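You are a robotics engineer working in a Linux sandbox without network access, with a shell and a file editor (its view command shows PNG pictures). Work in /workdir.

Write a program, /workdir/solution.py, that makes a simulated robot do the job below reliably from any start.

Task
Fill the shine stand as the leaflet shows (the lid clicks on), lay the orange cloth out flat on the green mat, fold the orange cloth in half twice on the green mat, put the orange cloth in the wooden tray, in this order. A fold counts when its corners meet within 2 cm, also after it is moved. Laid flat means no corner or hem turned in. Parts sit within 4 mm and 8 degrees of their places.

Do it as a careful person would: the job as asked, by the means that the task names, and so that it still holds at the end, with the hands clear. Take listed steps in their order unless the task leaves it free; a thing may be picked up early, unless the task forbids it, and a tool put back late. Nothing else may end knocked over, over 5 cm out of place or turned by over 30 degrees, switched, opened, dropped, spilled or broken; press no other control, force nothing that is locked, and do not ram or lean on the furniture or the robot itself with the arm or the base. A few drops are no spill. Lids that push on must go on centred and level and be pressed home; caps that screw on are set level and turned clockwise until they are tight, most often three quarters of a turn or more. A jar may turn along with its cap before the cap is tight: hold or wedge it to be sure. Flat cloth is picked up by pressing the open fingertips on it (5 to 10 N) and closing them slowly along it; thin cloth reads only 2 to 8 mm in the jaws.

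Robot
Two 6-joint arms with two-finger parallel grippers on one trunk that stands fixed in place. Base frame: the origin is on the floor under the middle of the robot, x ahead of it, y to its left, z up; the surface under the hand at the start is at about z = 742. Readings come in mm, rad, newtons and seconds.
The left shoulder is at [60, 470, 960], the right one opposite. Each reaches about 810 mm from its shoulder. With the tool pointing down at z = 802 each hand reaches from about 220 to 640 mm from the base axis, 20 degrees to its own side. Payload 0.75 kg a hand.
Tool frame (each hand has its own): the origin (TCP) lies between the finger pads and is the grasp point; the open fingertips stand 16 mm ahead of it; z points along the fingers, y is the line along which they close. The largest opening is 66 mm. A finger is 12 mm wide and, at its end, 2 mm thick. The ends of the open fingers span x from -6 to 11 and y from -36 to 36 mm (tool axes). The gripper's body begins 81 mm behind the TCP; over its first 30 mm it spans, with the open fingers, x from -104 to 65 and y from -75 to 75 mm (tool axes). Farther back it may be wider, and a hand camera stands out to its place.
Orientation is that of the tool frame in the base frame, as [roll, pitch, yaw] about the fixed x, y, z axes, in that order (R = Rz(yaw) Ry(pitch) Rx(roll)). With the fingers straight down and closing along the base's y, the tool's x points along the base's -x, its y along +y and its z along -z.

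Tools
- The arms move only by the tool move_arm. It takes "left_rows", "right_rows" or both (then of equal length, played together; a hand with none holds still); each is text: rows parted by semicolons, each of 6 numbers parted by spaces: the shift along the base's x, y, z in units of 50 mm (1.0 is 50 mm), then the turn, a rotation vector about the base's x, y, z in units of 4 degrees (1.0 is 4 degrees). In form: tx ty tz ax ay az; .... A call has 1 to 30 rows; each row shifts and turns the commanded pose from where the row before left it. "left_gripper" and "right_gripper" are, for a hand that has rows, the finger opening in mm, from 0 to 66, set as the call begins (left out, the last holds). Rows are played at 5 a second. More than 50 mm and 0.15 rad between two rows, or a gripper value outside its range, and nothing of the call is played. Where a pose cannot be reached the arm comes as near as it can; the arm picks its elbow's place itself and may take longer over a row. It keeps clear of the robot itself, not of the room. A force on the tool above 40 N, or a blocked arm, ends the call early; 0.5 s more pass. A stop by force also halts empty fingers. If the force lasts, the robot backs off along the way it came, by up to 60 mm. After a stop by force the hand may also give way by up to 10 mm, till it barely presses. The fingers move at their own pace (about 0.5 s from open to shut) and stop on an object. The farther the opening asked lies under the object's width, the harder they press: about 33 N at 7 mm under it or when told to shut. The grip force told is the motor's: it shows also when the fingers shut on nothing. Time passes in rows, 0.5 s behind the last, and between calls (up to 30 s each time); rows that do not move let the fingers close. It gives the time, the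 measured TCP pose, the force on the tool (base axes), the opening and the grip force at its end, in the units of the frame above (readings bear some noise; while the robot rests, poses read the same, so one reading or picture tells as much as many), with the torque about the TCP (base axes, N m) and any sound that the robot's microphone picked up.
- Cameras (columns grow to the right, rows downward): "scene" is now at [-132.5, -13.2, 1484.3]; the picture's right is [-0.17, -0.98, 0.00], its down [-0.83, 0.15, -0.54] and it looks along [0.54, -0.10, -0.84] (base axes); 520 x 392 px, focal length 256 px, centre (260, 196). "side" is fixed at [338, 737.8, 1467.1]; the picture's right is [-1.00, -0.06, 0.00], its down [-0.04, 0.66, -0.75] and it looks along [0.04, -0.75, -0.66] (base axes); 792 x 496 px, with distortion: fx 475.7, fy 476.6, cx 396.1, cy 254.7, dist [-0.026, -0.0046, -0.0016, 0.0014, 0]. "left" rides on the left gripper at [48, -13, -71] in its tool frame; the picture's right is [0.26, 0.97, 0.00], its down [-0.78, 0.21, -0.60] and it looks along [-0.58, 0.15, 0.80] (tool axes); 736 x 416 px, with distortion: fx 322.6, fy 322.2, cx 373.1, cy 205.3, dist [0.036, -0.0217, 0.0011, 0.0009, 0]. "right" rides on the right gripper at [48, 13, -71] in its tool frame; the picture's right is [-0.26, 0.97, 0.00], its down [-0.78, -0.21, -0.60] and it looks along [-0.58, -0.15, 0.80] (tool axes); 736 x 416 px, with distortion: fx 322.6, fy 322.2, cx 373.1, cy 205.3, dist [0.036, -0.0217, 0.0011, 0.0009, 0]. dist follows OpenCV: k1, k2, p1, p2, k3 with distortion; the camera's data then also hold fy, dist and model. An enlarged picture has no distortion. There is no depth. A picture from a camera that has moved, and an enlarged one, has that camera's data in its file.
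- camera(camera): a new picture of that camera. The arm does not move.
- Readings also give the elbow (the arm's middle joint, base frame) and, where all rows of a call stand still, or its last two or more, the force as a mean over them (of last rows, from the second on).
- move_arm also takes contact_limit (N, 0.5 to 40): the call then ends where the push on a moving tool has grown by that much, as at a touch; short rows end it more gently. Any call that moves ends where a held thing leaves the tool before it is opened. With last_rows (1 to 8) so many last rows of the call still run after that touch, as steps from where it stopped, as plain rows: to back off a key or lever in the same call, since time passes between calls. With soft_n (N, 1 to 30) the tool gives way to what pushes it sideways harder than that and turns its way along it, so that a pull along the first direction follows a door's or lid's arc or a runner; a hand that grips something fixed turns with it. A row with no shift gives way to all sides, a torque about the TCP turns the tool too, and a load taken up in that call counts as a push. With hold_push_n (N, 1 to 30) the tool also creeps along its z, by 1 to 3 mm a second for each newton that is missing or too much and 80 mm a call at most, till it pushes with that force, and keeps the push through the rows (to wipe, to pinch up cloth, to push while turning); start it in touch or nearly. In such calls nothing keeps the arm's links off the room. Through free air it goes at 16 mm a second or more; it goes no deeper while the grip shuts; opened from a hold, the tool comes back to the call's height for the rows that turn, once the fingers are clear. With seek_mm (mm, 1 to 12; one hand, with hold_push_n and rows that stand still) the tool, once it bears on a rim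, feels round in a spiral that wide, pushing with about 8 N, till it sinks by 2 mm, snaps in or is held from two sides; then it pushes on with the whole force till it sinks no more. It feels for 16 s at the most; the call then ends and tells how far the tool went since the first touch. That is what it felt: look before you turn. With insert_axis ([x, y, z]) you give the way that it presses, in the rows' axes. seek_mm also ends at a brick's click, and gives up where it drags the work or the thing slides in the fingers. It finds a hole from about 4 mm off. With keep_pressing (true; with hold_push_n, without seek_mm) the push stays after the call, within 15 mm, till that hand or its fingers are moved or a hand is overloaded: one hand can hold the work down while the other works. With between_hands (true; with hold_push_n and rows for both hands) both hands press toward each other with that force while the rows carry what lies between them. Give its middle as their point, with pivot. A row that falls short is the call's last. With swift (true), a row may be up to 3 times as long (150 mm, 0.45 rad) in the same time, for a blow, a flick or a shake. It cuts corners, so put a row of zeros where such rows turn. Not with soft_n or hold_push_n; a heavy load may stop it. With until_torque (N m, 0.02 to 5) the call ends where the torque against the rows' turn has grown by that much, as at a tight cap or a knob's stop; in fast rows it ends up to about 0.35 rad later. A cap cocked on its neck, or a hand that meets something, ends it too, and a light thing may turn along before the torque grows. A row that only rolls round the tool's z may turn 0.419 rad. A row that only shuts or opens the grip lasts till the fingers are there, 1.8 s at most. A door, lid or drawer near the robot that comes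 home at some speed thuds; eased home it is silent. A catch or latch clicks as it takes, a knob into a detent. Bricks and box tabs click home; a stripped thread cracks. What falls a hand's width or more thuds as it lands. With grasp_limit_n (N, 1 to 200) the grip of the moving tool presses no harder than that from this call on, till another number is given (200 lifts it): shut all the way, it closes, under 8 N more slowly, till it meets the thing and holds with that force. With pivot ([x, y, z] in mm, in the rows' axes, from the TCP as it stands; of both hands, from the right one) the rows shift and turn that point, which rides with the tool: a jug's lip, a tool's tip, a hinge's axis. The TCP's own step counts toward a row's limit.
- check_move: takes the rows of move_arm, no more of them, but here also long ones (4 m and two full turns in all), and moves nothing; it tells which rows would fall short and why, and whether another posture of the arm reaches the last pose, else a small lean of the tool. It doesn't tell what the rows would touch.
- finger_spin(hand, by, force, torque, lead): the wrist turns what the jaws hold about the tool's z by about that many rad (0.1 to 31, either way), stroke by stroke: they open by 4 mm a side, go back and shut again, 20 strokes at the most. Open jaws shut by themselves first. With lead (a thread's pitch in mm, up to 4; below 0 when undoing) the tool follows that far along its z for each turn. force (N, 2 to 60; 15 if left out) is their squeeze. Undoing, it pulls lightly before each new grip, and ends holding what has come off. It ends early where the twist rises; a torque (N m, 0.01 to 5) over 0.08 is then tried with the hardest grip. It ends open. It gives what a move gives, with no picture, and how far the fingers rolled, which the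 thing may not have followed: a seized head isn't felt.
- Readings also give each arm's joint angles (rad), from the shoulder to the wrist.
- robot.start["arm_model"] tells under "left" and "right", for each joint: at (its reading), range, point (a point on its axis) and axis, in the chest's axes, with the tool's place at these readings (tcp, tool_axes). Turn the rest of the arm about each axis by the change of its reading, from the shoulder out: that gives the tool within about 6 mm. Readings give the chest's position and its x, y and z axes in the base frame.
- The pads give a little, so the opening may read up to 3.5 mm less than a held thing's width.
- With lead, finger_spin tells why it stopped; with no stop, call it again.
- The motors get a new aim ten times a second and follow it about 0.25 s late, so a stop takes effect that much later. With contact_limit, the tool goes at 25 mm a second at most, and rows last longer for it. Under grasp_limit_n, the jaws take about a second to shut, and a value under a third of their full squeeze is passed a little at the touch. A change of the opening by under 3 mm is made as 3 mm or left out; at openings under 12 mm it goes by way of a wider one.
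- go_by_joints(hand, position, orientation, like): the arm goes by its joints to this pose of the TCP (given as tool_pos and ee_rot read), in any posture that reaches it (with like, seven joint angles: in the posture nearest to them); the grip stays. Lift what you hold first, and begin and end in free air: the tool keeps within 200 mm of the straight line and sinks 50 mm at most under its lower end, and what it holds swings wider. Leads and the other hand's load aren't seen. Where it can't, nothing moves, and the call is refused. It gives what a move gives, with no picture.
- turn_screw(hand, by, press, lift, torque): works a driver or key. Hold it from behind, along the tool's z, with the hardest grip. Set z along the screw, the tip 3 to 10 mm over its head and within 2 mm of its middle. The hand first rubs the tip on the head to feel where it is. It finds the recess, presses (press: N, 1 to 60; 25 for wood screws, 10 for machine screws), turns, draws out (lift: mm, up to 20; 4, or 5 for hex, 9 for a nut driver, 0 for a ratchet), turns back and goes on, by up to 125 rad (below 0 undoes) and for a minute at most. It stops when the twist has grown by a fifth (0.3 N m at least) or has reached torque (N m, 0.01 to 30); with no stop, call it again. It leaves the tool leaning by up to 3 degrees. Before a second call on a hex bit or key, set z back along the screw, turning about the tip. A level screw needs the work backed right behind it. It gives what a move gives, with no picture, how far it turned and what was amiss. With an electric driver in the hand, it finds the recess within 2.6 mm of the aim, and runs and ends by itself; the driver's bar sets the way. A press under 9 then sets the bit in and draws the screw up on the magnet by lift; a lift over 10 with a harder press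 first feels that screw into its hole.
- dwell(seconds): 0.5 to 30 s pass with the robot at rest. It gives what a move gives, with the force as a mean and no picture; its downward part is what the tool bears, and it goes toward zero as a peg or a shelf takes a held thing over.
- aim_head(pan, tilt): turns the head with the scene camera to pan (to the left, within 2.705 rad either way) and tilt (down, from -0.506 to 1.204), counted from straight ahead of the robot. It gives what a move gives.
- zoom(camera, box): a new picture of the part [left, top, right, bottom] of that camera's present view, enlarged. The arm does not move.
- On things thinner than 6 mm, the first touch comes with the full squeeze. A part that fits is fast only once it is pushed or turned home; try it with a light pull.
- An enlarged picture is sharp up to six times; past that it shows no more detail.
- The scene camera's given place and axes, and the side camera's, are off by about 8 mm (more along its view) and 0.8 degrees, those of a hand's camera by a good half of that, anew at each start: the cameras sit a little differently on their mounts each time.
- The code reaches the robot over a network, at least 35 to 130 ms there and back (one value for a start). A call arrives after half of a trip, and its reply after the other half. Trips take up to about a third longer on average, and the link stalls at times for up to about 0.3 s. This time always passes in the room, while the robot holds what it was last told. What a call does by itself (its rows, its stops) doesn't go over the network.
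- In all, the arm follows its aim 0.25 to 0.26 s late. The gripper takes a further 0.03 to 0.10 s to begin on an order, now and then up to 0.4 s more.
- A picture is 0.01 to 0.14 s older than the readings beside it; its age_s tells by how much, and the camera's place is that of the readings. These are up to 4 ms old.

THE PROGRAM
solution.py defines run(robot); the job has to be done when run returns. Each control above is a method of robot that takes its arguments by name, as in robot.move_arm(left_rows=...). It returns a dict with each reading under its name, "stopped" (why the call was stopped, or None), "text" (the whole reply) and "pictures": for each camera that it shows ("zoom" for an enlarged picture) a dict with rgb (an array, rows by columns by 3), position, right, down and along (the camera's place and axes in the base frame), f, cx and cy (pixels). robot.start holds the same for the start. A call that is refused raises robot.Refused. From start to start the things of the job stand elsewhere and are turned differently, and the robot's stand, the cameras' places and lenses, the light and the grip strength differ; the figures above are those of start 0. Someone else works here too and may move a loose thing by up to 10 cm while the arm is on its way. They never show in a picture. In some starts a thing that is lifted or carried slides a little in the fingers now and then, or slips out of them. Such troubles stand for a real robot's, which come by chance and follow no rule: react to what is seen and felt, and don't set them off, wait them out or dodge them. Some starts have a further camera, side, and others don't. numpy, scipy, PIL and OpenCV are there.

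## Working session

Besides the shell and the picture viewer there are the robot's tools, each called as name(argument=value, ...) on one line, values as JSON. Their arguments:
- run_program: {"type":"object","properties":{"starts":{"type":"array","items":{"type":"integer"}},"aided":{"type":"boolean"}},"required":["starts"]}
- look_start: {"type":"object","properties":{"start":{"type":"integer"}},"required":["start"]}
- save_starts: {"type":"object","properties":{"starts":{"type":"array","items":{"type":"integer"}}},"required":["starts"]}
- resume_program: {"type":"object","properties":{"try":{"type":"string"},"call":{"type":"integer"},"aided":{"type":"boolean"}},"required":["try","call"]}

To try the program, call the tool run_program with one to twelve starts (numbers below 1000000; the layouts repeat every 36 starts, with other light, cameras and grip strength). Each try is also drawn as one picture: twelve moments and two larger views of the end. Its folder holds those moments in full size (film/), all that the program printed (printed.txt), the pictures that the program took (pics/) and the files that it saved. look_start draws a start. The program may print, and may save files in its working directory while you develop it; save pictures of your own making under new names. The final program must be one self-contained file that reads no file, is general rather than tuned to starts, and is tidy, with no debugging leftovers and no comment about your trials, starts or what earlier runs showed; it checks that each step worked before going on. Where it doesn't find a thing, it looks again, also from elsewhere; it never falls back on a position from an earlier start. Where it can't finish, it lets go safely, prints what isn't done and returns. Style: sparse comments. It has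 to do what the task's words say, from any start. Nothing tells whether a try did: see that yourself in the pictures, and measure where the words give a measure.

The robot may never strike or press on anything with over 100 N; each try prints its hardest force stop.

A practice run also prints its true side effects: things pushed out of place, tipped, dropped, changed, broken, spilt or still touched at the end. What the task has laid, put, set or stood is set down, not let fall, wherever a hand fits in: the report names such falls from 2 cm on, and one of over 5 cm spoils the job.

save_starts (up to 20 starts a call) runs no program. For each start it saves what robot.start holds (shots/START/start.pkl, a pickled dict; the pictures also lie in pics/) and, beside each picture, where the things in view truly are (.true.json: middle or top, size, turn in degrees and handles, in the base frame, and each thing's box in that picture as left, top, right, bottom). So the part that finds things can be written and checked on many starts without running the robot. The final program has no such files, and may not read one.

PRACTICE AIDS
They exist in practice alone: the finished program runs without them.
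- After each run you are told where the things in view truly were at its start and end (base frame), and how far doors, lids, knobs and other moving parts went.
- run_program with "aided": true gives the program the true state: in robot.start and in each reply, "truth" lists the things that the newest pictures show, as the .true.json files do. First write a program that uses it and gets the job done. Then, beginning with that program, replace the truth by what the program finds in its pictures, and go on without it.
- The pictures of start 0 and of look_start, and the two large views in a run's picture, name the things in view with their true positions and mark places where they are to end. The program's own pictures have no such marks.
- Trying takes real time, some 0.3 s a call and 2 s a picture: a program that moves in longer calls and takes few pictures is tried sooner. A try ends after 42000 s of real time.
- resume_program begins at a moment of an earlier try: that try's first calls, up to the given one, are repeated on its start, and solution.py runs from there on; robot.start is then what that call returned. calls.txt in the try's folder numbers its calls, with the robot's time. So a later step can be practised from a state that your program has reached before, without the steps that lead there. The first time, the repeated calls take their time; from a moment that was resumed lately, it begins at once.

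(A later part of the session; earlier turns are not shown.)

View /workdir/tmp/v.png

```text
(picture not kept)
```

```bash
cd /workdir && cat src/cloth.py && cat dev/full_cloth.py && cat src/devlib.py
```

```text
from devlib import *
from calib import *
from clothvis import *
from things import *
from pair import *

# ---------------------------------------------------------------- handling the cloth

BITE, INSET = 36.0, 16.0  # how much cloth a pinch takes up, and how far from a corner it is made
HOLDING = 0.8  # least jaw reading with cloth between the fingers
SCOOP = 42.0  # the least slope at which the hand clears the mat
P = dict(dy=-12, turn=-0.3, over=5, roll1=35, k=0, second=(245, 90), o=56, deep=25, x=25, yaw=-64, roll=35, lx=32, bite=19, tilt=4, force=6, air=0, zig=12, span=152, slack=4, px=-2, py=3, pin=64, pinyaw=1.2, jaw=26, slope=38, under=19, z0=1.5, z1=3.5)


class Mishap(Trouble):
    """Something that a new attempt may put right."""


def hem_frame(a, b):
    """The frame between two points, with a on its +y side."""
    return Pose(at_height((a + b) / 2, MAT_Z), rot_z(heading(a - b) - np.pi / 2))


def touching(arm, tip, yaw):
    axes = arm.easy_tool(tip + FINGERTIP[2] * UP, yaw).R
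    return Pose(tip - axes @ FINGERTIP + 6 * abs(axes[2, 0]) * UP, axes)


def scooping(frame, spot, roll=0.0, opening=0.0, slope=SCOOP, yaw=0.0):
    """The hand pointing along the frame's y and down, with its lower fingertip at spot."""
    roll, slope, yaw = np.radians([roll, slope, yaw])
    axes = frame.R @ rot_z(yaw) @ rot([-np.pi / 2 - slope, 0, 0]) @ rot_z(np.pi + roll)
    return Pose(frame.apply(spot) - axes @ (FINGERTIP - [0, opening / 2, 0]), axes)


class Hem:
    """An edge of the cloth between the two hands; the x of its frames points into the cloth."""

    def __init__(self, rig, span):
        self.rig, self.span = rig, span

    def at(self, frame, x, z, roll=0.0, wider=0.0):
        half = (self.span + wider) / 2
        return hands_at(self.rig.arms, frame, [[x, half, z], [x, -half, z]], np.radians(roll))

    def go(self, *stations, **options):
        go(self.rig, *stations, **options)

    def carry(self, frame, *places, **options):
        carry(self.rig, *(self.at(frame, *place) for place in places), **options)

    def release(self, frame):
        self.carry(frame, (28, 16.5, 35), step=8)
        self.go(self.at(frame, 28, 16.5, 35), grip=44)
        self.go({arm: arm.aim.shifted(-35 * arm.aim.R[:, 2]) for arm in self.rig.arms}, step=12)
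        self.leave(frame, 40)

    def leave(self, frame, x):
        self.go(self.at(frame, x, 70), self.at(frame, x, 150, wider=40), step=25)
        self.rig.park()


def go(rig, *stations, **options):
    if not rig.move({arm: [station[arm] for station in stations] for arm in stations[0]}, **options):
        raise Mishap("a move was cut short")


def carry(rig, *stations, **options):
    go(rig, *stations, **options)
    if min(arm.opening for arm in stations[0]) < HOLDING:
        raise Mishap("the cloth slipped out of the fingers")


def raised(station, height):
    return {arm: arm.eased(pose.shifted(height * UP), 9) for arm, pose in station.items()}


class Folding:
    def __init__(self, rig, mat):
        self.rig, self.mat = rig, mat
        self.left, self.right = rig.arms
        Rig.tc = lambda _: true_corners(self)  # DEV

    def see(self, point=None, radius=330, height=2):
        return see_cloth(self.rig, self.mat, point, radius, height)

    def press(self, shape, station, force):
        """Sets the fingertips on the cloth, unless it has been moved."""
        rig = self.rig
        go(rig, raised(station, 16))
        rig.settle(raised(station, 14), 1.5, 3)
        if shape and not shape.still_in(rig.head_view(shape.centre, 260), self.mat):
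            raise Mishap("the cloth was moved")
        go(rig, station, step=5, free=False)
        go(rig, station, rows=2, push=-force * UP)

    def pinch(self, shape, station, force=7.0, lift=33):
        self.press(shape, station, force)
        go(self.rig, station, rows=2, push=-force * UP, grip=0, grasp_limit_n=200)
        st(self.rig, 'shut', *station)  # DEV
        try:
            carry(self.rig, raised(station, lift), step=15)
        except Mishap:
            raise Mishap("the pinch missed")
        finally: st(self.rig, 'lift', *station)  # DEV

    def spread(self, shape):
        """Lifts the cloth by its two near corners and lays it down from the far end."""
        rig, mat = self.rig, self.mat
        corners = [corner for corner in shape.corners if corner.angle < 2 and corner.bluntness < 5]
        pairs = [(a, b) for a in corners for b in corners if 230 < (b.index - a.index) % len(shape.edge) < 340]
        pair = min(pairs, key=lambda pair: pair[0].p[0] + pair[1].p[0] - pair[0].p[1] + pair[1].p[1])
        grips = {}
        for arm, corner, side in zip(rig.arms, pair, (1, -1)):
            frame = Pose(corner.p, rot_z(corner.inward + side * np.pi / 4))
            grips[arm] = hand_at(arm, frame, [BITE / 2 - 2, -side * INSET, 1.5], side)
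        go(rig, raised(grips, 110), grip=BITE + 4)
        self.pinch(shape, grips)
        hem = Hem(rig, CLOTH_WIDTH - 2 * INSET - 4)
        remote = np.interp(norm((mat.p - self.left.shoulder)[:2]), [720, 790], [0, 1])
        frame = mat @ Pose([max(-222 + 17 * remote, 247 - mat.p[0]), -6, 0], rot_z(0.17 * remote))
        start = frame @ Pose([0, 12 - 8 * remote, 0])
        aside = start.local(self.left.shoulder) - [0, hem.span / 2, 0]
        far = min(425 - 10 * remote, mat.p[0] + 205 - frame.p[0], aside[0] + np.sqrt(790 ** 2 - aside[1] ** 2))
        hem.carry(start, (170, 200), (230, 350), (far, 346), step=30, rest=7)
        hem.go(hem.at(start, far, 329), hem.at(start, min(far - 60, 340), 282), hem.at(frame, 100, 70), step=25)
        if P['air']:
            hem.carry(frame, (62, 40, 35), step=18)
            hem.release(frame @ Pose([10, 0, 0]))
            return self.see()
        hem.carry(frame, (41, 12), step=20)
        hem.carry(frame, (BITE, 1.5), rows=2, free=False)
        hem.go(hem.at(frame, BITE, 1.5), push=-3 * UP)
        hem.go(hem.at(frame, 12, 1.5), grip=44, rows=2, push=-3 * UP)
        hem.leave(frame, 12)
        return self.see()

    def fold_once(self, shape):
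        """Lifts the near hem, lays the far one down in front, and brings the near one back onto it."""
        left, right = (corner.p for corner in shape.extremes()[:2])
        frame, hem, x = hem_frame(left, right), Hem(self.rig, norm(left - right) - 2 * INSET), BITE / 2 - 2
        hem.go(hem.at(frame, x, 150, wider=60), hem.at(frame, x, 70, wider=10), grip=BITE + 4)
        self.pinch(shape, hem.at(frame, x, 1.5))
        hem.span -= 3
        hem.carry(frame, (110, 170), (130, 300), (120, 352), step=30)
        place = Pose([max(360, self.mat.p[0] - 150), min(-60, self.mat.p[1] + 50), MAT_Z], self.mat.R)
        hang, half = CLOTH_LENGTH - BITE, CLOTH_LENGTH / 2
        hem.carry(place, (-85, hang + 40), step=30, rest=5)
        # The hanging hem is brushed along the mat, so that it cannot tuck under.
        hem.carry(place, (-85, hang + 24), (33, hang - 25), (half + 8, hang - half + 12), step=25, rest=2)
        laid = self.see(place.p, 200)
        ends = [laid.corner_toward(place, (-1, side)).p for side in (1, -1)]
        note(self, 'lay1', laid, place, ends)  # DEV
        frame = hem_frame(*ends) @ Pose([-P['over'], P['dy'], 0], rot_z(np.radians(P['turn'])))
        hem.carry(frame, (120, 108), (79, 76, 17), (50, 44, 35), step=18)
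        hem.release(frame)
        return self.see(place.apply([60, 0, 0]), 210, 4)

    def turn(self, shape):
        """Slides the folded cloth round under two fingertips till its hems lie to the right."""
        rig, mat = self.rig, self.mat
        left, right = (corner.p for corner in shape.extremes()[P['k']:][:2])
        half = np.array([148, 88, 0])
        start = Pose(left, rot_z(heading(right - left))) @ Pose(half)
        near = 295
        goal = at_height([376, 0.5 * mat.p[1] - 80], MAT_Z) + half

        def on(part):
            axes = rot_z(start.yaw * (1 - part))
            reach = np.abs(axes) @ half
            x, y, _ = start.p + part * (goal - start.p)
            frame = Pose([max(x, near + reach[0]), min(y, mat.p[1] + 222 - reach[1]), MAT_Z], axes) if part else start
            return {arm: touching(arm, frame.apply([*spot, 3] - half), frame.yaw + np.pi / 4)
                    for arm, spot in zip(rig.arms, ((26, 95), P['second']))}

        go(rig, raised(on(0), 120), grip=0)
        self.press(shape, on(0), 6)
        go(rig, *map(on, np.linspace(0, 1, 25)[1:]), push=-6 * UP, rest=1)
        go(rig, raised(on(1), 20), raised(on(1), 120), step=20)
        rig.park()
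        return self.see(goal, 230, 3)

    def dev(self, name, frame):  # DEV
        view = hand_view(self.rig, self.right); cv2.imwrite('v_%s.png' % name, view.rgb[..., ::-1]); keep(name, view, frame, true_corners(self), self.right.pose)  # DEV
        log('TR', name, I(frame.local(true_corners(self))), 'tip', I(frame.local(self.right.pose.apply(FINGERTIP))), 'lag', I(self.right.aim.twist_to(self.right.pose)[:3]), 'F', I(self.right.force), [round(a.opening, 1) for a in self.rig.arms])  # DEV

    def pinching(self, frame, spot, tilt, roll=0.0):
        return hand_at(self.left, frame, spot, 0, *np.radians([roll, tilt]))

    def take_end(self, shape):
        """Lifts the near end by its fold, slips a finger under it and follows the edge to the corners."""
        rig, left, right = self.rig, self.left, self.right
        spine, near, far, _ = (corner.p for corner in shape.extremes())
        laid = self.place = Pose(near, rot_z(heading(far - near)))
        x = laid.local(spine)[0] + P['lx']
        corner, span = laid, laid.local(shape.edge_at(laid, x))[1] - P['bite']
        pin = {right: scooping(laid, [x, 55, 3], slope=44)}
        rig.jump(right, scooping(laid, [x, 30, 90], slope=38), True)
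        go(rig, {left: self.pinching(laid, [x, span, 120], 15), **raised(pin, 50)}, grip={left: 2 * P['bite'] + 10, right: 0})
        self.press(shape, pin, 9)
        self.pinch(None, {left: self.pinching(laid, [x, span, 2.5], P['tilt'])}, P['force'], 12)
        carry(rig, {left: self.pinching(laid, [x, span - 12, 33], 22)}, {left: self.pinching(laid, [x, span - 25, 56], 42, 6)}, step=15)
        self.dev('t0', corner); snap(rig, 'up', near + [0, 50, 0], 130); log('TR span', round(span), round(x))  # DEV
        go(rig, raised(pin, 25), step=12)
        top = [x, span - 25]
        x, y = 0.65 * (x - P['lx']), span - 45

        def tracing(x, y, z=8, yaw=P['yaw'], slope=40, roll=P['roll']):
            return scooping(corner, [x, y, z], roll, P['o'], slope, yaw)

        go(rig, {right: tracing(-14, 10, 40, -45, 34, 5)}, {right: tracing(x - 18, y - 12, 22)}, grip=P['o'], step=15)
        rig.settle({right: tracing(x - 14, y, 10)}, 2, 2)
        go(rig, {right: tracing(x + 30, y, 10, slope=38)}, step=8)
        self.dev('t1', corner)  # DEV
        last = (P['x'], P['deep'], 6)
        go(rig, {left: self.pinching(corner, [top[0], span - 7, 44], 30, -5), right: tracing(38, 30, 7, -55, 36, 0)}, step=5)
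        self.dev('t2', corner)  # DEV
        go(rig, {left: self.pinching(corner, [top[0], span - 5, 34], 24, -12), right: tracing(*last, 0, 40, 0)}, rows=12)
        self.dev('t3', corner)  # DEV
        carry(rig, {right: scooping(corner, last, 0, P['o'] / 2, 40)}, rows=2, grip=0, grasp_limit_n=200)
        held = self.see(corner.p, 110, 21)
        ray = held.view.pose.p - at_height(held.corner_toward(corner, (-1, -1)).p, MAT_Z + 21)
        eye, ray = right.pose.local(held.view.pose.p), ray @ right.pose.R
        aside, _, deep = (eye - ray * eye[1] / ray[1] - FINGERTIP) * [1, 1, -1]
        true = (right.pose.local(true_corners(self))[[0, 3]] - FINGERTIP) * [1, 1, -1]  # DEV
        log('TR held', I([aside, deep]), I(true), round(right.opening, 1)); note(self, 'held', held, corner)  # DEV
        return corner, span, min(aside, 5 + 0.72 * aside), np.clip(deep, 12, 30)

    def fold_again(self, shape):
        """Lifts the near end, lays the far one down in front, and brings the near one back onto it."""
        rig, left, right = self.rig, self.left, self.right
        corner, span, aside, deep = self.take_end(shape)

        def both(frame, x, z):
            upright = np.interp(z, [15, 140], [0, 1])
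            ahead = (P['lx'] - aside) * rot_y(upright * np.pi / 2)[:, 0]
            spot = ahead + [x, span - deep - P['slack'], z]
            return {left: self.pinching(frame, spot, np.interp(z, [70, 250], [18, 72]), np.interp(z, [90, 280], [-20, 35])),
                    right: scooping(frame, [x, 0, z], 10 + 8 * upright, 0, SCOOP - 31 * upright)}

        start = Pose([370, min(corner.p[1] + 20, self.mat.p[1] - 25), MAT_Z], corner.R)
        hang, half = 300 - aside, 150
        carry(rig, both(corner @ Pose([0, 27, 0]), 45, 70), both(start, 90, 200), both(start, 80, hang + 35), step=25)
        carry(rig, both(start, -85, hang + 40), step=30, rest=5)
        keep('hang', snap(rig, 'hang', start.apply([-85, 70, 170]), 200), right.pose, true_corners(self), start); log('TR hang', I(start.local(true_corners(self))))  # DEV
        carry(rig, *(both(start, x, hang + z) for x, z in ((-85, 24), (33, -8), (100, -60), (180, -138))), step=14, rest=2)
        laid = self.see(start.apply([70, 30, 0]), 120, 3)
        goal = self.place = laid.square_corner(corner, (-1, -1)); note(self, 'apex', laid, goal)
        place, r = goal @ Pose([aside - P['px'], deep + P['py'], 0]), half + 2 - aside
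        carry(rig, both(place, 0.55 * r, 0.78 * r), both(place, 0.27 * r, 0.52 * r),
              both(place, 0.09 * r, 0.29 * r), both(place, 3, 20), step=15)
        go(rig, {left: left.aim}, grip=30)
        go(rig, {left: left.aim.shifted(-35 * left.aim.R[:, 2])}, {left: left.aim.shifted([-20, 20, 110])}, step=12)
        rig.park(left)
        rig.settle({right: scooping(place, [0, 0, 14], 5)}, 1.0, 3)
        go(rig, {right: scooping(place, [0, 0, 14], 5, 14)}, grip=14)
        go(rig, {right: scooping(place, [0, -deep - 16, 16], 5, 14)}, step=6)
        go(rig, {right: right.aim.shifted(90 * UP)})
        rig.park()
        return self.see(goal.apply([75, 85, 0]), 170, 6)

    def find_tray(self):
        for radius in (260, 420):
            middle = self.mat.apply([0, -350, 0])
            pose, support = TRAY.search(self.rig.head_view(middle, radius), middle, (radius, radius))
            log('tray', round(support, 2), pose and self.mat.local(pose.p))  # DEV
            if support > TRAY.enough:
                return Pose(at_height(pose.p, MAT_Z), rot_z(wrap(pose.yaw, np.pi)))
        raise Trouble("the wooden tray was not found")

    def face_tray(self, shape):
        """Slides the folded cloth round under the open fingers till its last fold faces the tray."""
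        rig, right = self.rig, self.right
        tray, start = self.find_tray(), shape.box()[0]
        goal = Pose([min(tray.p[0], 460), min(-45, self.mat.p[1] + 120), MAT_Z], tray.R @ rot_z(-np.pi / 2))

        def on(part):
            return {right: hand_at(right, start.moved(part * start.twist_to(goal)), [10, 0, 5], 1)}

        go(rig, raised(on(0), 120), grip=60)
        self.press(shape, on(0), 7)
        go(rig, *map(on, np.linspace(0, 1, 21)[1:]), push=-7 * UP, rest=1)
        go(rig, raised(on(1), 20), raised(on(1), 120), step=20)
        rig.park()
        return self.see(goal.p, 170, 6)

    def stow(self, shape):
        """Pins the folded cloth, slips a finger under its last fold, and draws it into the tray by that."""
        rig, left, right = self.rig, self.left, self.right
        tray, box = self.find_tray(), shape.box()[0]
        spine = Pose(shape.edge_at(box @ Pose(np.zeros(3), rot_z(np.pi)), 0), box.R)

        def at(frame, y, z, slope, opening=0.0):
            return {right: scooping(frame, [0, y, z], 0, opening, slope)}

        pin = {left: touching(left, spine.apply([0, P['pin'], 6]), left.outward(spine.p) + P['pinyaw'])}
        go(rig, {**raised(pin, 110), **at(spine, -30, 110, 50, P['jaw'])}, grip={left: 0, right: P['jaw']})
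        self.press(shape, pin, 8)
        go(rig, at(spine, -10, 12, P['slope'], P['jaw']))
        rig.settle(at(spine, -10, 9, P['slope'], P['jaw']), 1.5, 2)
        go(rig, at(spine, -7, P['z0'], P['slope'], P['jaw']), rows=2, free=False)
        self.dev('s0', spine)  # DEV
        # Moving to and fro, the finger slides under the fold instead of pushing it along.
        go(rig, *(at(spine @ Pose([P['zig'] * x, 0, 0]), y, P['z0'] + max(y, 0) / 20, P['slope'], P['jaw'])
                  for x, y in zip((1, -1, 1, -1, 1, -1, 1, -1, 0), np.linspace(-4, P['under'], 9))), step=12, rest=1, free=False)
        self.dev('s1', spine); snap(rig, 'h1', spine.p, 90)  # DEV
        carry(rig, {right: right.aim}, rows=2, grip=0, grasp_limit_n=200, free=False)
        self.dev('s2', spine); snap(rig, 'h3', spine.p, 90)  # DEV
        go(rig, raised(pin, 20), raised(pin, 120), step=20)
        rig.park(left)
        carry(rig, at(spine, 10, 30, 45), at(tray, 160, 50, 55), at(tray, 80, 50, 60), at(tray, 0, 36, 68), step=12)
        snap(rig, 'h2', tray.apply([0, 80, 0]), 150); log('TR tow', spread(true_corners(self), 2), I(tray.local(true_corners(self))))  # DEV
        carry(rig, at(tray, -42, 20, 70), at(tray, -50, 9, 70), step=8)
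        go(rig, at(tray, -62, 9, 70, 22), grip=22)
        go(rig, at(tray, -74, 32, 75, 22), at(tray, -60, 130, 90), step=15)
        rig.park()
        snap(rig, 'tray', tray.p, 170); log('RESULT stow', spread(true_corners(self), 2), I(tray.local(true_corners(self))))  # DEV
import sys; sys.path.insert(0,'/workdir/src')
from cloth import *
V={}
def run(robot):
    P.update(V.get(start_no(),{}))
    try:
        rig,mat=begin(robot); virtual_stand(mat); f=Folding(rig,mat); s=f.see()
        s=again(f,f.spread,s); note(f,'flat',s,mat); log('RESULT flat',rig.robot.truth['orange cloth']['lies_open'],I(norm(true_corners(f)-np.roll(true_corners(f),-1,0)))); checkpoint(rig,mat,'flat')
        s=again(f,f.fold_once,s); note(f,'fold1',s,mat); log('RESULT f1',spread(true_corners(f),1)); checkpoint(rig,mat,'fold1')
        s=again(f,f.turn,s); note(f,'turn',s,mat); checkpoint(rig,mat,'turn')
        s=again(f,f.fold_again,s)
        note(f,'fold2',s,f.place); log('RESULT f2',spread(true_corners(f),2),I(f.place.local(true_corners(f)))); checkpoint(rig,mat,'fold2')
        s=again(f,f.face_tray,s); note(f,'face',s,mat); log('RESULT face',spread(true_corners(f),2)); checkpoint(rig,mat,'face')
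        again(f,f.stow,s)
    except Trouble as e: log('TROUBLE',e)
    away(rig)
import os,pickle,time,sys
from core import *
np.set_printoptions(precision=1,suppress=True,linewidth=190)
class Proxy:
    "records every call, for offline work"
    def __init__(s,robot): s._r=robot; s.start=robot.start; s.Refused=robot.Refused; s.calls=[]; s.truth={t['name']:t for t in robot.start.get('truth',[])}
    def __getattr__(s,n):
        f=getattr(s._r,n)
        def g(**k):
            try: r=f(**k)
            except s.Refused as e: log('REFUSED',len(s.calls),n,e); raise
            s.calls.append((n,k,r))
            if r.get('pictures'): s.truth.update({t['name']:t for t in r.get('truth',[])})
            if r['stopped']: log('STOPPED',len(s.calls),r['stopped'])
            if not r.get('pictures'):
                for l in r['text'].split('\n'):
                    if not l.startswith(('t:','left_','right_','left joints','right joints','chest','head pan','stops so far')) and l.strip() and l!=r['stopped']: log('TEXT',len(s.calls),l[:200])
            return r
        return g
_f=None
def log(*a,**k):
    global _f
    if _f is None: _f=open('log.txt','w')
    print(*a,file=_f,flush=True,**k)
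def save_state(rig,name,**extra):
    r=rig.robot; rig.robot=None
    pickle.dump((rig,extra),open(name+'.pkl','wb')); rig.robot=r; log('state',name,'at call',len(r.calls))
def load_state(robot,path):
    rig,extra=pickle.load(open(path,'rb')); rig.robot=robot; rig.snaps=0; return rig,extra
def cloth_truth(rig,mat,tag=''):
    v=rig.head_view(mat.p-[25,0,0],310); t=rig.robot.truth['orange cloth']; c=np.array(t['own_corners'])
    log(tag,len(rig.robot.calls),'cloth',(c-at_height(mat.p,0)).astype(int).tolist(),t['lies_open'],t['top_z'],'sides',norm(c-np.roll(c,-1,0)))
    return c
def peek(rig,p,r=150):
    if 'side' not in SIDE: return
    v=SIDE['side']; c=v.project(p); h=r*v.scale(p)*np.array([1,.63])
    rig.robot.zoom(camera='side',box=[float(x) for x in np.r_[c-h,c+h]])
SIDE={}
def side_init(rig):
    try: SIDE['side']=View(rig.robot.camera(camera='side')['pictures']['side'])
    except Exception as e: log('no side',e)
S6=[1,1,1,57,57,57]
def st(rig,tag,*arms):
    log(tag,len(rig.robot.calls),*['%s %.1f %.1f %.1f F%d %d %d o%.1f'%(a.side[0],*a.aim.twist_to(a.pose)[:3],*a.force.round(),a.opening) for a in arms or rig.arms])
def begin(robot):
    from calib import find_mat,calibrate_hands
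    robot=Proxy(robot); rig=Rig(robot); path='/workdir/cache/%d.pkl'%start_no()
    if os.path.exists(path):
        old,ex=pickle.load(open(path,'rb')); mat,tm=ex['mat'],ex['true_mat']; rig.head=old.head
        for a,b in zip(rig.arms,old.arms): a.calibration=b.calibration; a.lead=b.lead
        for arm in rig.arms: rig.jump(arm,arm.home)
        rig.take(robot.aim_head(pan=-0.06,tilt=0.88)); rig.take(robot.dwell(seconds=.5))
        from calib import fit_grid
        rig.head=rig.head.placed(fit_grid(rig.head_view(mat.p-[25,0,0],310),mat,(8,4,2))[0].pose)
    else:
        for arm in rig.arms: rig.jump(arm,arm.home)
        mat=find_mat(rig); tm=np.array(robot.truth['green mat']['top'])
        calibrate_hands(rig,mat); rig.park(); save_state(rig,'cal',mat=mat,true_mat=tm)
    from calib import recentre
    mat=recentre(rig,mat); side_init(rig); TM.append(tm)
    return rig,mat
TM=[]
def resume(robot,path):
    rig,ex=load_state(Proxy(robot),'/workdir/runs/'+path+'.pkl'); TM.append(ex['true_mat']); side_init(rig); return rig,ex['mat']
def checkpoint(rig,mat,name): save_state(rig,name,mat=mat,true_mat=TM[0])
def start_no(): return int(os.getcwd().split('start')[-1].split('_')[0])
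def ctruth(rig,tag=''):
    t=rig.robot.truth.get('orange cloth')
    if not t or not TM: return
    c=np.array(t['own_corners'])-TM[0]
    log(tag,len(rig.robot.calls),'TRUE',c.astype(int).tolist(),t['lies_open'],t['top_z'],'sides',norm(c-np.roll(c,-1,0)))
    return c
NAMES={'wax tin':'small wax tin','tin lid':'blue tin lid','bottle':'white lotion bottle','dauber':'dauber','brush':'red shine brush'}
def ptruth(rig,mat,kind,pose):
    t=rig.robot.truth.get(NAMES[kind.name])
    if not t or not TM: return ''
    return 'TRUE %.1f %.1f %.1f t%d'%(*(mat.apply(np.array(t['centre'])-TM[0])-pose.apply([0,0,kind.height/2])),t['tilt'])
KEPT=[]
def keep(name,*a):
    KEPT.append(name); pickle.dump(a,open('k%02d %s.pkl'%(len(KEPT),name),'wb'))

_play=Rig.play
def _checked(self,paths,**k):
    from clear import hand_points,Solid
    from scipy.spatial import cKDTree
    P=hand_points(40); B=Solid(Pose([-120,0,0]),(300,700),0,870); n=len(next(iter(paths.values()))); gap=body=stand=999
    for i in list(range(0,n,2))+[n-1]:
        a,b=[(paths[x][i] if x in paths else x.aim).apply(P) for x in self.arms]
        gap=min(gap,cKDTree(a).query(b[::2],distance_upper_bound=60)[0].min()); body=min(body,B.distance(a).min(),B.distance(b).min())
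        if VS: stand=min(stand,*[S.distance(np.r_[a,b]).min() for S in VS])
    if gap<8 or body<5 or stand<15: log('TEXT close',len(self.robot.calls),'gap %.0f body %.0f stand %.0f'%(gap,body,stand))
    return _play(self,paths,**k)
Rig.play=_checked
def spread(c,n):
    if c is None: return ''
    d=c[:,None]-c[None]
    if n==1: d=np.array([c[3]-c[0],c[2]-c[1]])
    return 'xy %.0f 3d %.0f'%(norm(d[...,:2]).max(),norm(d).max())+(' %s'%d.astype(int).tolist() if n==1 else '')
def snap(rig,name,point,radius):
    v=rig.head_view(point,radius); cv2.imwrite('v_%s.png'%name,v.rgb[...,::-1]); return v
def sidesnap(rig,name,p,r):
    if 'side' not in SIDE: return
    v=SIDE['side']; c=v.project(p); h=r*v.scale(p)*np.array([1,.63])
    cv2.imwrite('v_%s.png'%name,rig.robot.zoom(camera='side',box=[float(x) for x in np.r_[c-h,c+h]])['pictures']['zoom']['rgb'][...,::-1])

def true_corners(f): return f.mat.apply(np.array(f.rig.robot.truth['orange cloth']['own_corners'])-TM[0])
def I(v): return str(np.round(v).astype(int).tolist()).replace(' ','')
def note(f,name,shape,F,pts=()):
    cv2.imwrite('v_%s.png'%name,shape.view.rgb[...,::-1]); c=true_corners(f); keep(name,shape.view,f.mat,F,c)
    log('NOTE',name,'FL,FR,NR,NL',I(F.local(c)),'seen',I(F.local(pts)[:,:2]) if len(pts) else '')

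VS=[]
def virtual_stand(mat):
    from things import BOTTLE_POCKET,BUSH,TIN_POCKET,SLOT
    from clear import Solid,post
    S=mat@Pose([25.5,325,0])
    VS[:]=[Solid(S,(65,90),0,758),post(S.apply([*BOTTLE_POCKET,0]),16,818),post(S.apply([*BUSH,0]),13,854),post(S.apply([*TIN_POCKET,0]),27,782),Solid(S@Pose([*SLOT,0]),(17,55),0,780)]
def again(f,step,s):
    from cloth import Mishap
    for k in range(3):
        try: return step(s)
        except Mishap as e:
            log('TROUBLE',step.__name__,e)
            if 'pinch' not in str(e) and 'moved' not in str(e): raise
            f.rig.move({a:[a.aim.shifted(-UP*15*(a.opening<15))] for a in f.rig.arms},step=10)
            f.rig.move({a:[a.aim.shifted(UP*110)] for a in f.rig.arms},grip=40,step=15); f.rig.park(); s=f.see()
    raise Trouble('gave up')

def away(rig):
    "fewer things in view at the end"
    rig.robot.aim_head(pan=-2.6,tilt=-.4)
    if min(a.opening for a in rig.arms)>15: rig.move({a:[a.tool(a.shoulder+[420,0,330],0,1.5)] for a in rig.arms})
Arm.cocked=False
```

```bash
cd /workdir && wc -l src/*.py && python3 dev/rep.py 070
```

```text
  216 src/calib.py
   53 src/clear.py
  317 src/cloth.py
  126 src/clothvis.py
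  500 src/core.py
  133 src/devlib.py
  309 src/fill.py
   44 src/pair.py
  186 src/things.py
 1884 total
2:  z2 e206  flat 0.99 [291,344,288,349]  F1 13 (-1,-11,1|-13,-1,0)  turn 11,-2  t0 10,7  held [25,27] 5,9 2.4  F2 14 (3,0|4,8|16,1|12,10)  jaw 3.1  END 14 dy 5,5,-1
3:  z2 e205  flat 0.99 [291,345,295,351]  F1 13 (2,-10,2|4,-12,2)  turn 10,3  t0 8,5  held [21,33] 3,13 2.4  F2 19 (1,-3|3,6|20,0|7,12)  jaw 4.8  END 20 dy -2,0,-3
4:  z1 e213  flat 1.0 [293,353,291,349]  F1 12 (2,-11,2|4,-10,2)  turn 11,2  t0 9,3  held [20,30] 3,16 2.4  F2 18 (3,0|6,1|16,-1|6,14)  jaw 9.5  END 17 dy -4,2,-2
5:  z2 e215  flat 0.99 [293,346,295,354]  F1 10 (3,-7,2|0,-10,1)  turn 8,2  t0 7,3  held [16,36] 5,6 2.6  F2 20 (-3,-5|0,9|17,0|6,2)  jaw 3.1  END 19 dy 1,5,-5
6:  z2 e212  flat 0.99 [291,351,290,349]  F1 12 (0,-9,1|2,-11,1)  turn 9,-1  t0 8,2  held [54,39] 16,-1 1.9  F2 134 (77,126|-4,55|36,-1|32,10)  jaw 3.2  END 148 dy 3,7,8
8:  z7 e222  flat 0.99 [289,353,291,344]  F1 11 (9,-2,6|-10,-3,0)  turn 2,8  t0 1,9  held [17,34] -6,10 2.5  F2 51 (-3,-3|3,13|38,-17|-5,10)  jaw 3.0  END 41 dy 4,8,-2
9:  z3 e205  flat 0.99 [289,346,294,352]  F1 12 (-1,-6,1|-2,-12,1)  turn 7,-1  t0 7,4  held [14,36] 7,12 2.4  F2 21 (-5,-5|4,4|16,-1|14,5)  jaw 6.7  END 22 dy 1,1,-1
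12:  z1 e214  flat 0.99 [295,348,293,354]  F1 11 (-1,-10,1|-1,-9,0)  turn 12,-1  t0 11,0  held [16,34] 8,6 2.4  F2 18 (-1,-5|3,4|16,-1|12,3)  jaw 6.6  END 20 dy 4,15,-2
15:  z2 e212  flat 0.99 [291,346,295,354]  F1 11 (-2,-4,1|-4,-9,0)  turn 6,-2  t0 4,2  held [12,7] 0,9 2.3  F2 33 (8,-31|3,2|9,-2|15,-20)  jaw 3.1  END 32 dy -2,1,-3
16:  z6 e215  flat 0.98 [290,351,295,339]  F1 22 (14,-9,13|0,-6,2)  turn 11,15  t0 5,23  held [21,13] -33,10 2.9  F2 36 (27,-17|1,8|28,-10|-2,-2)  jaw 3.1  END 28 dy -17,-12,-23
```

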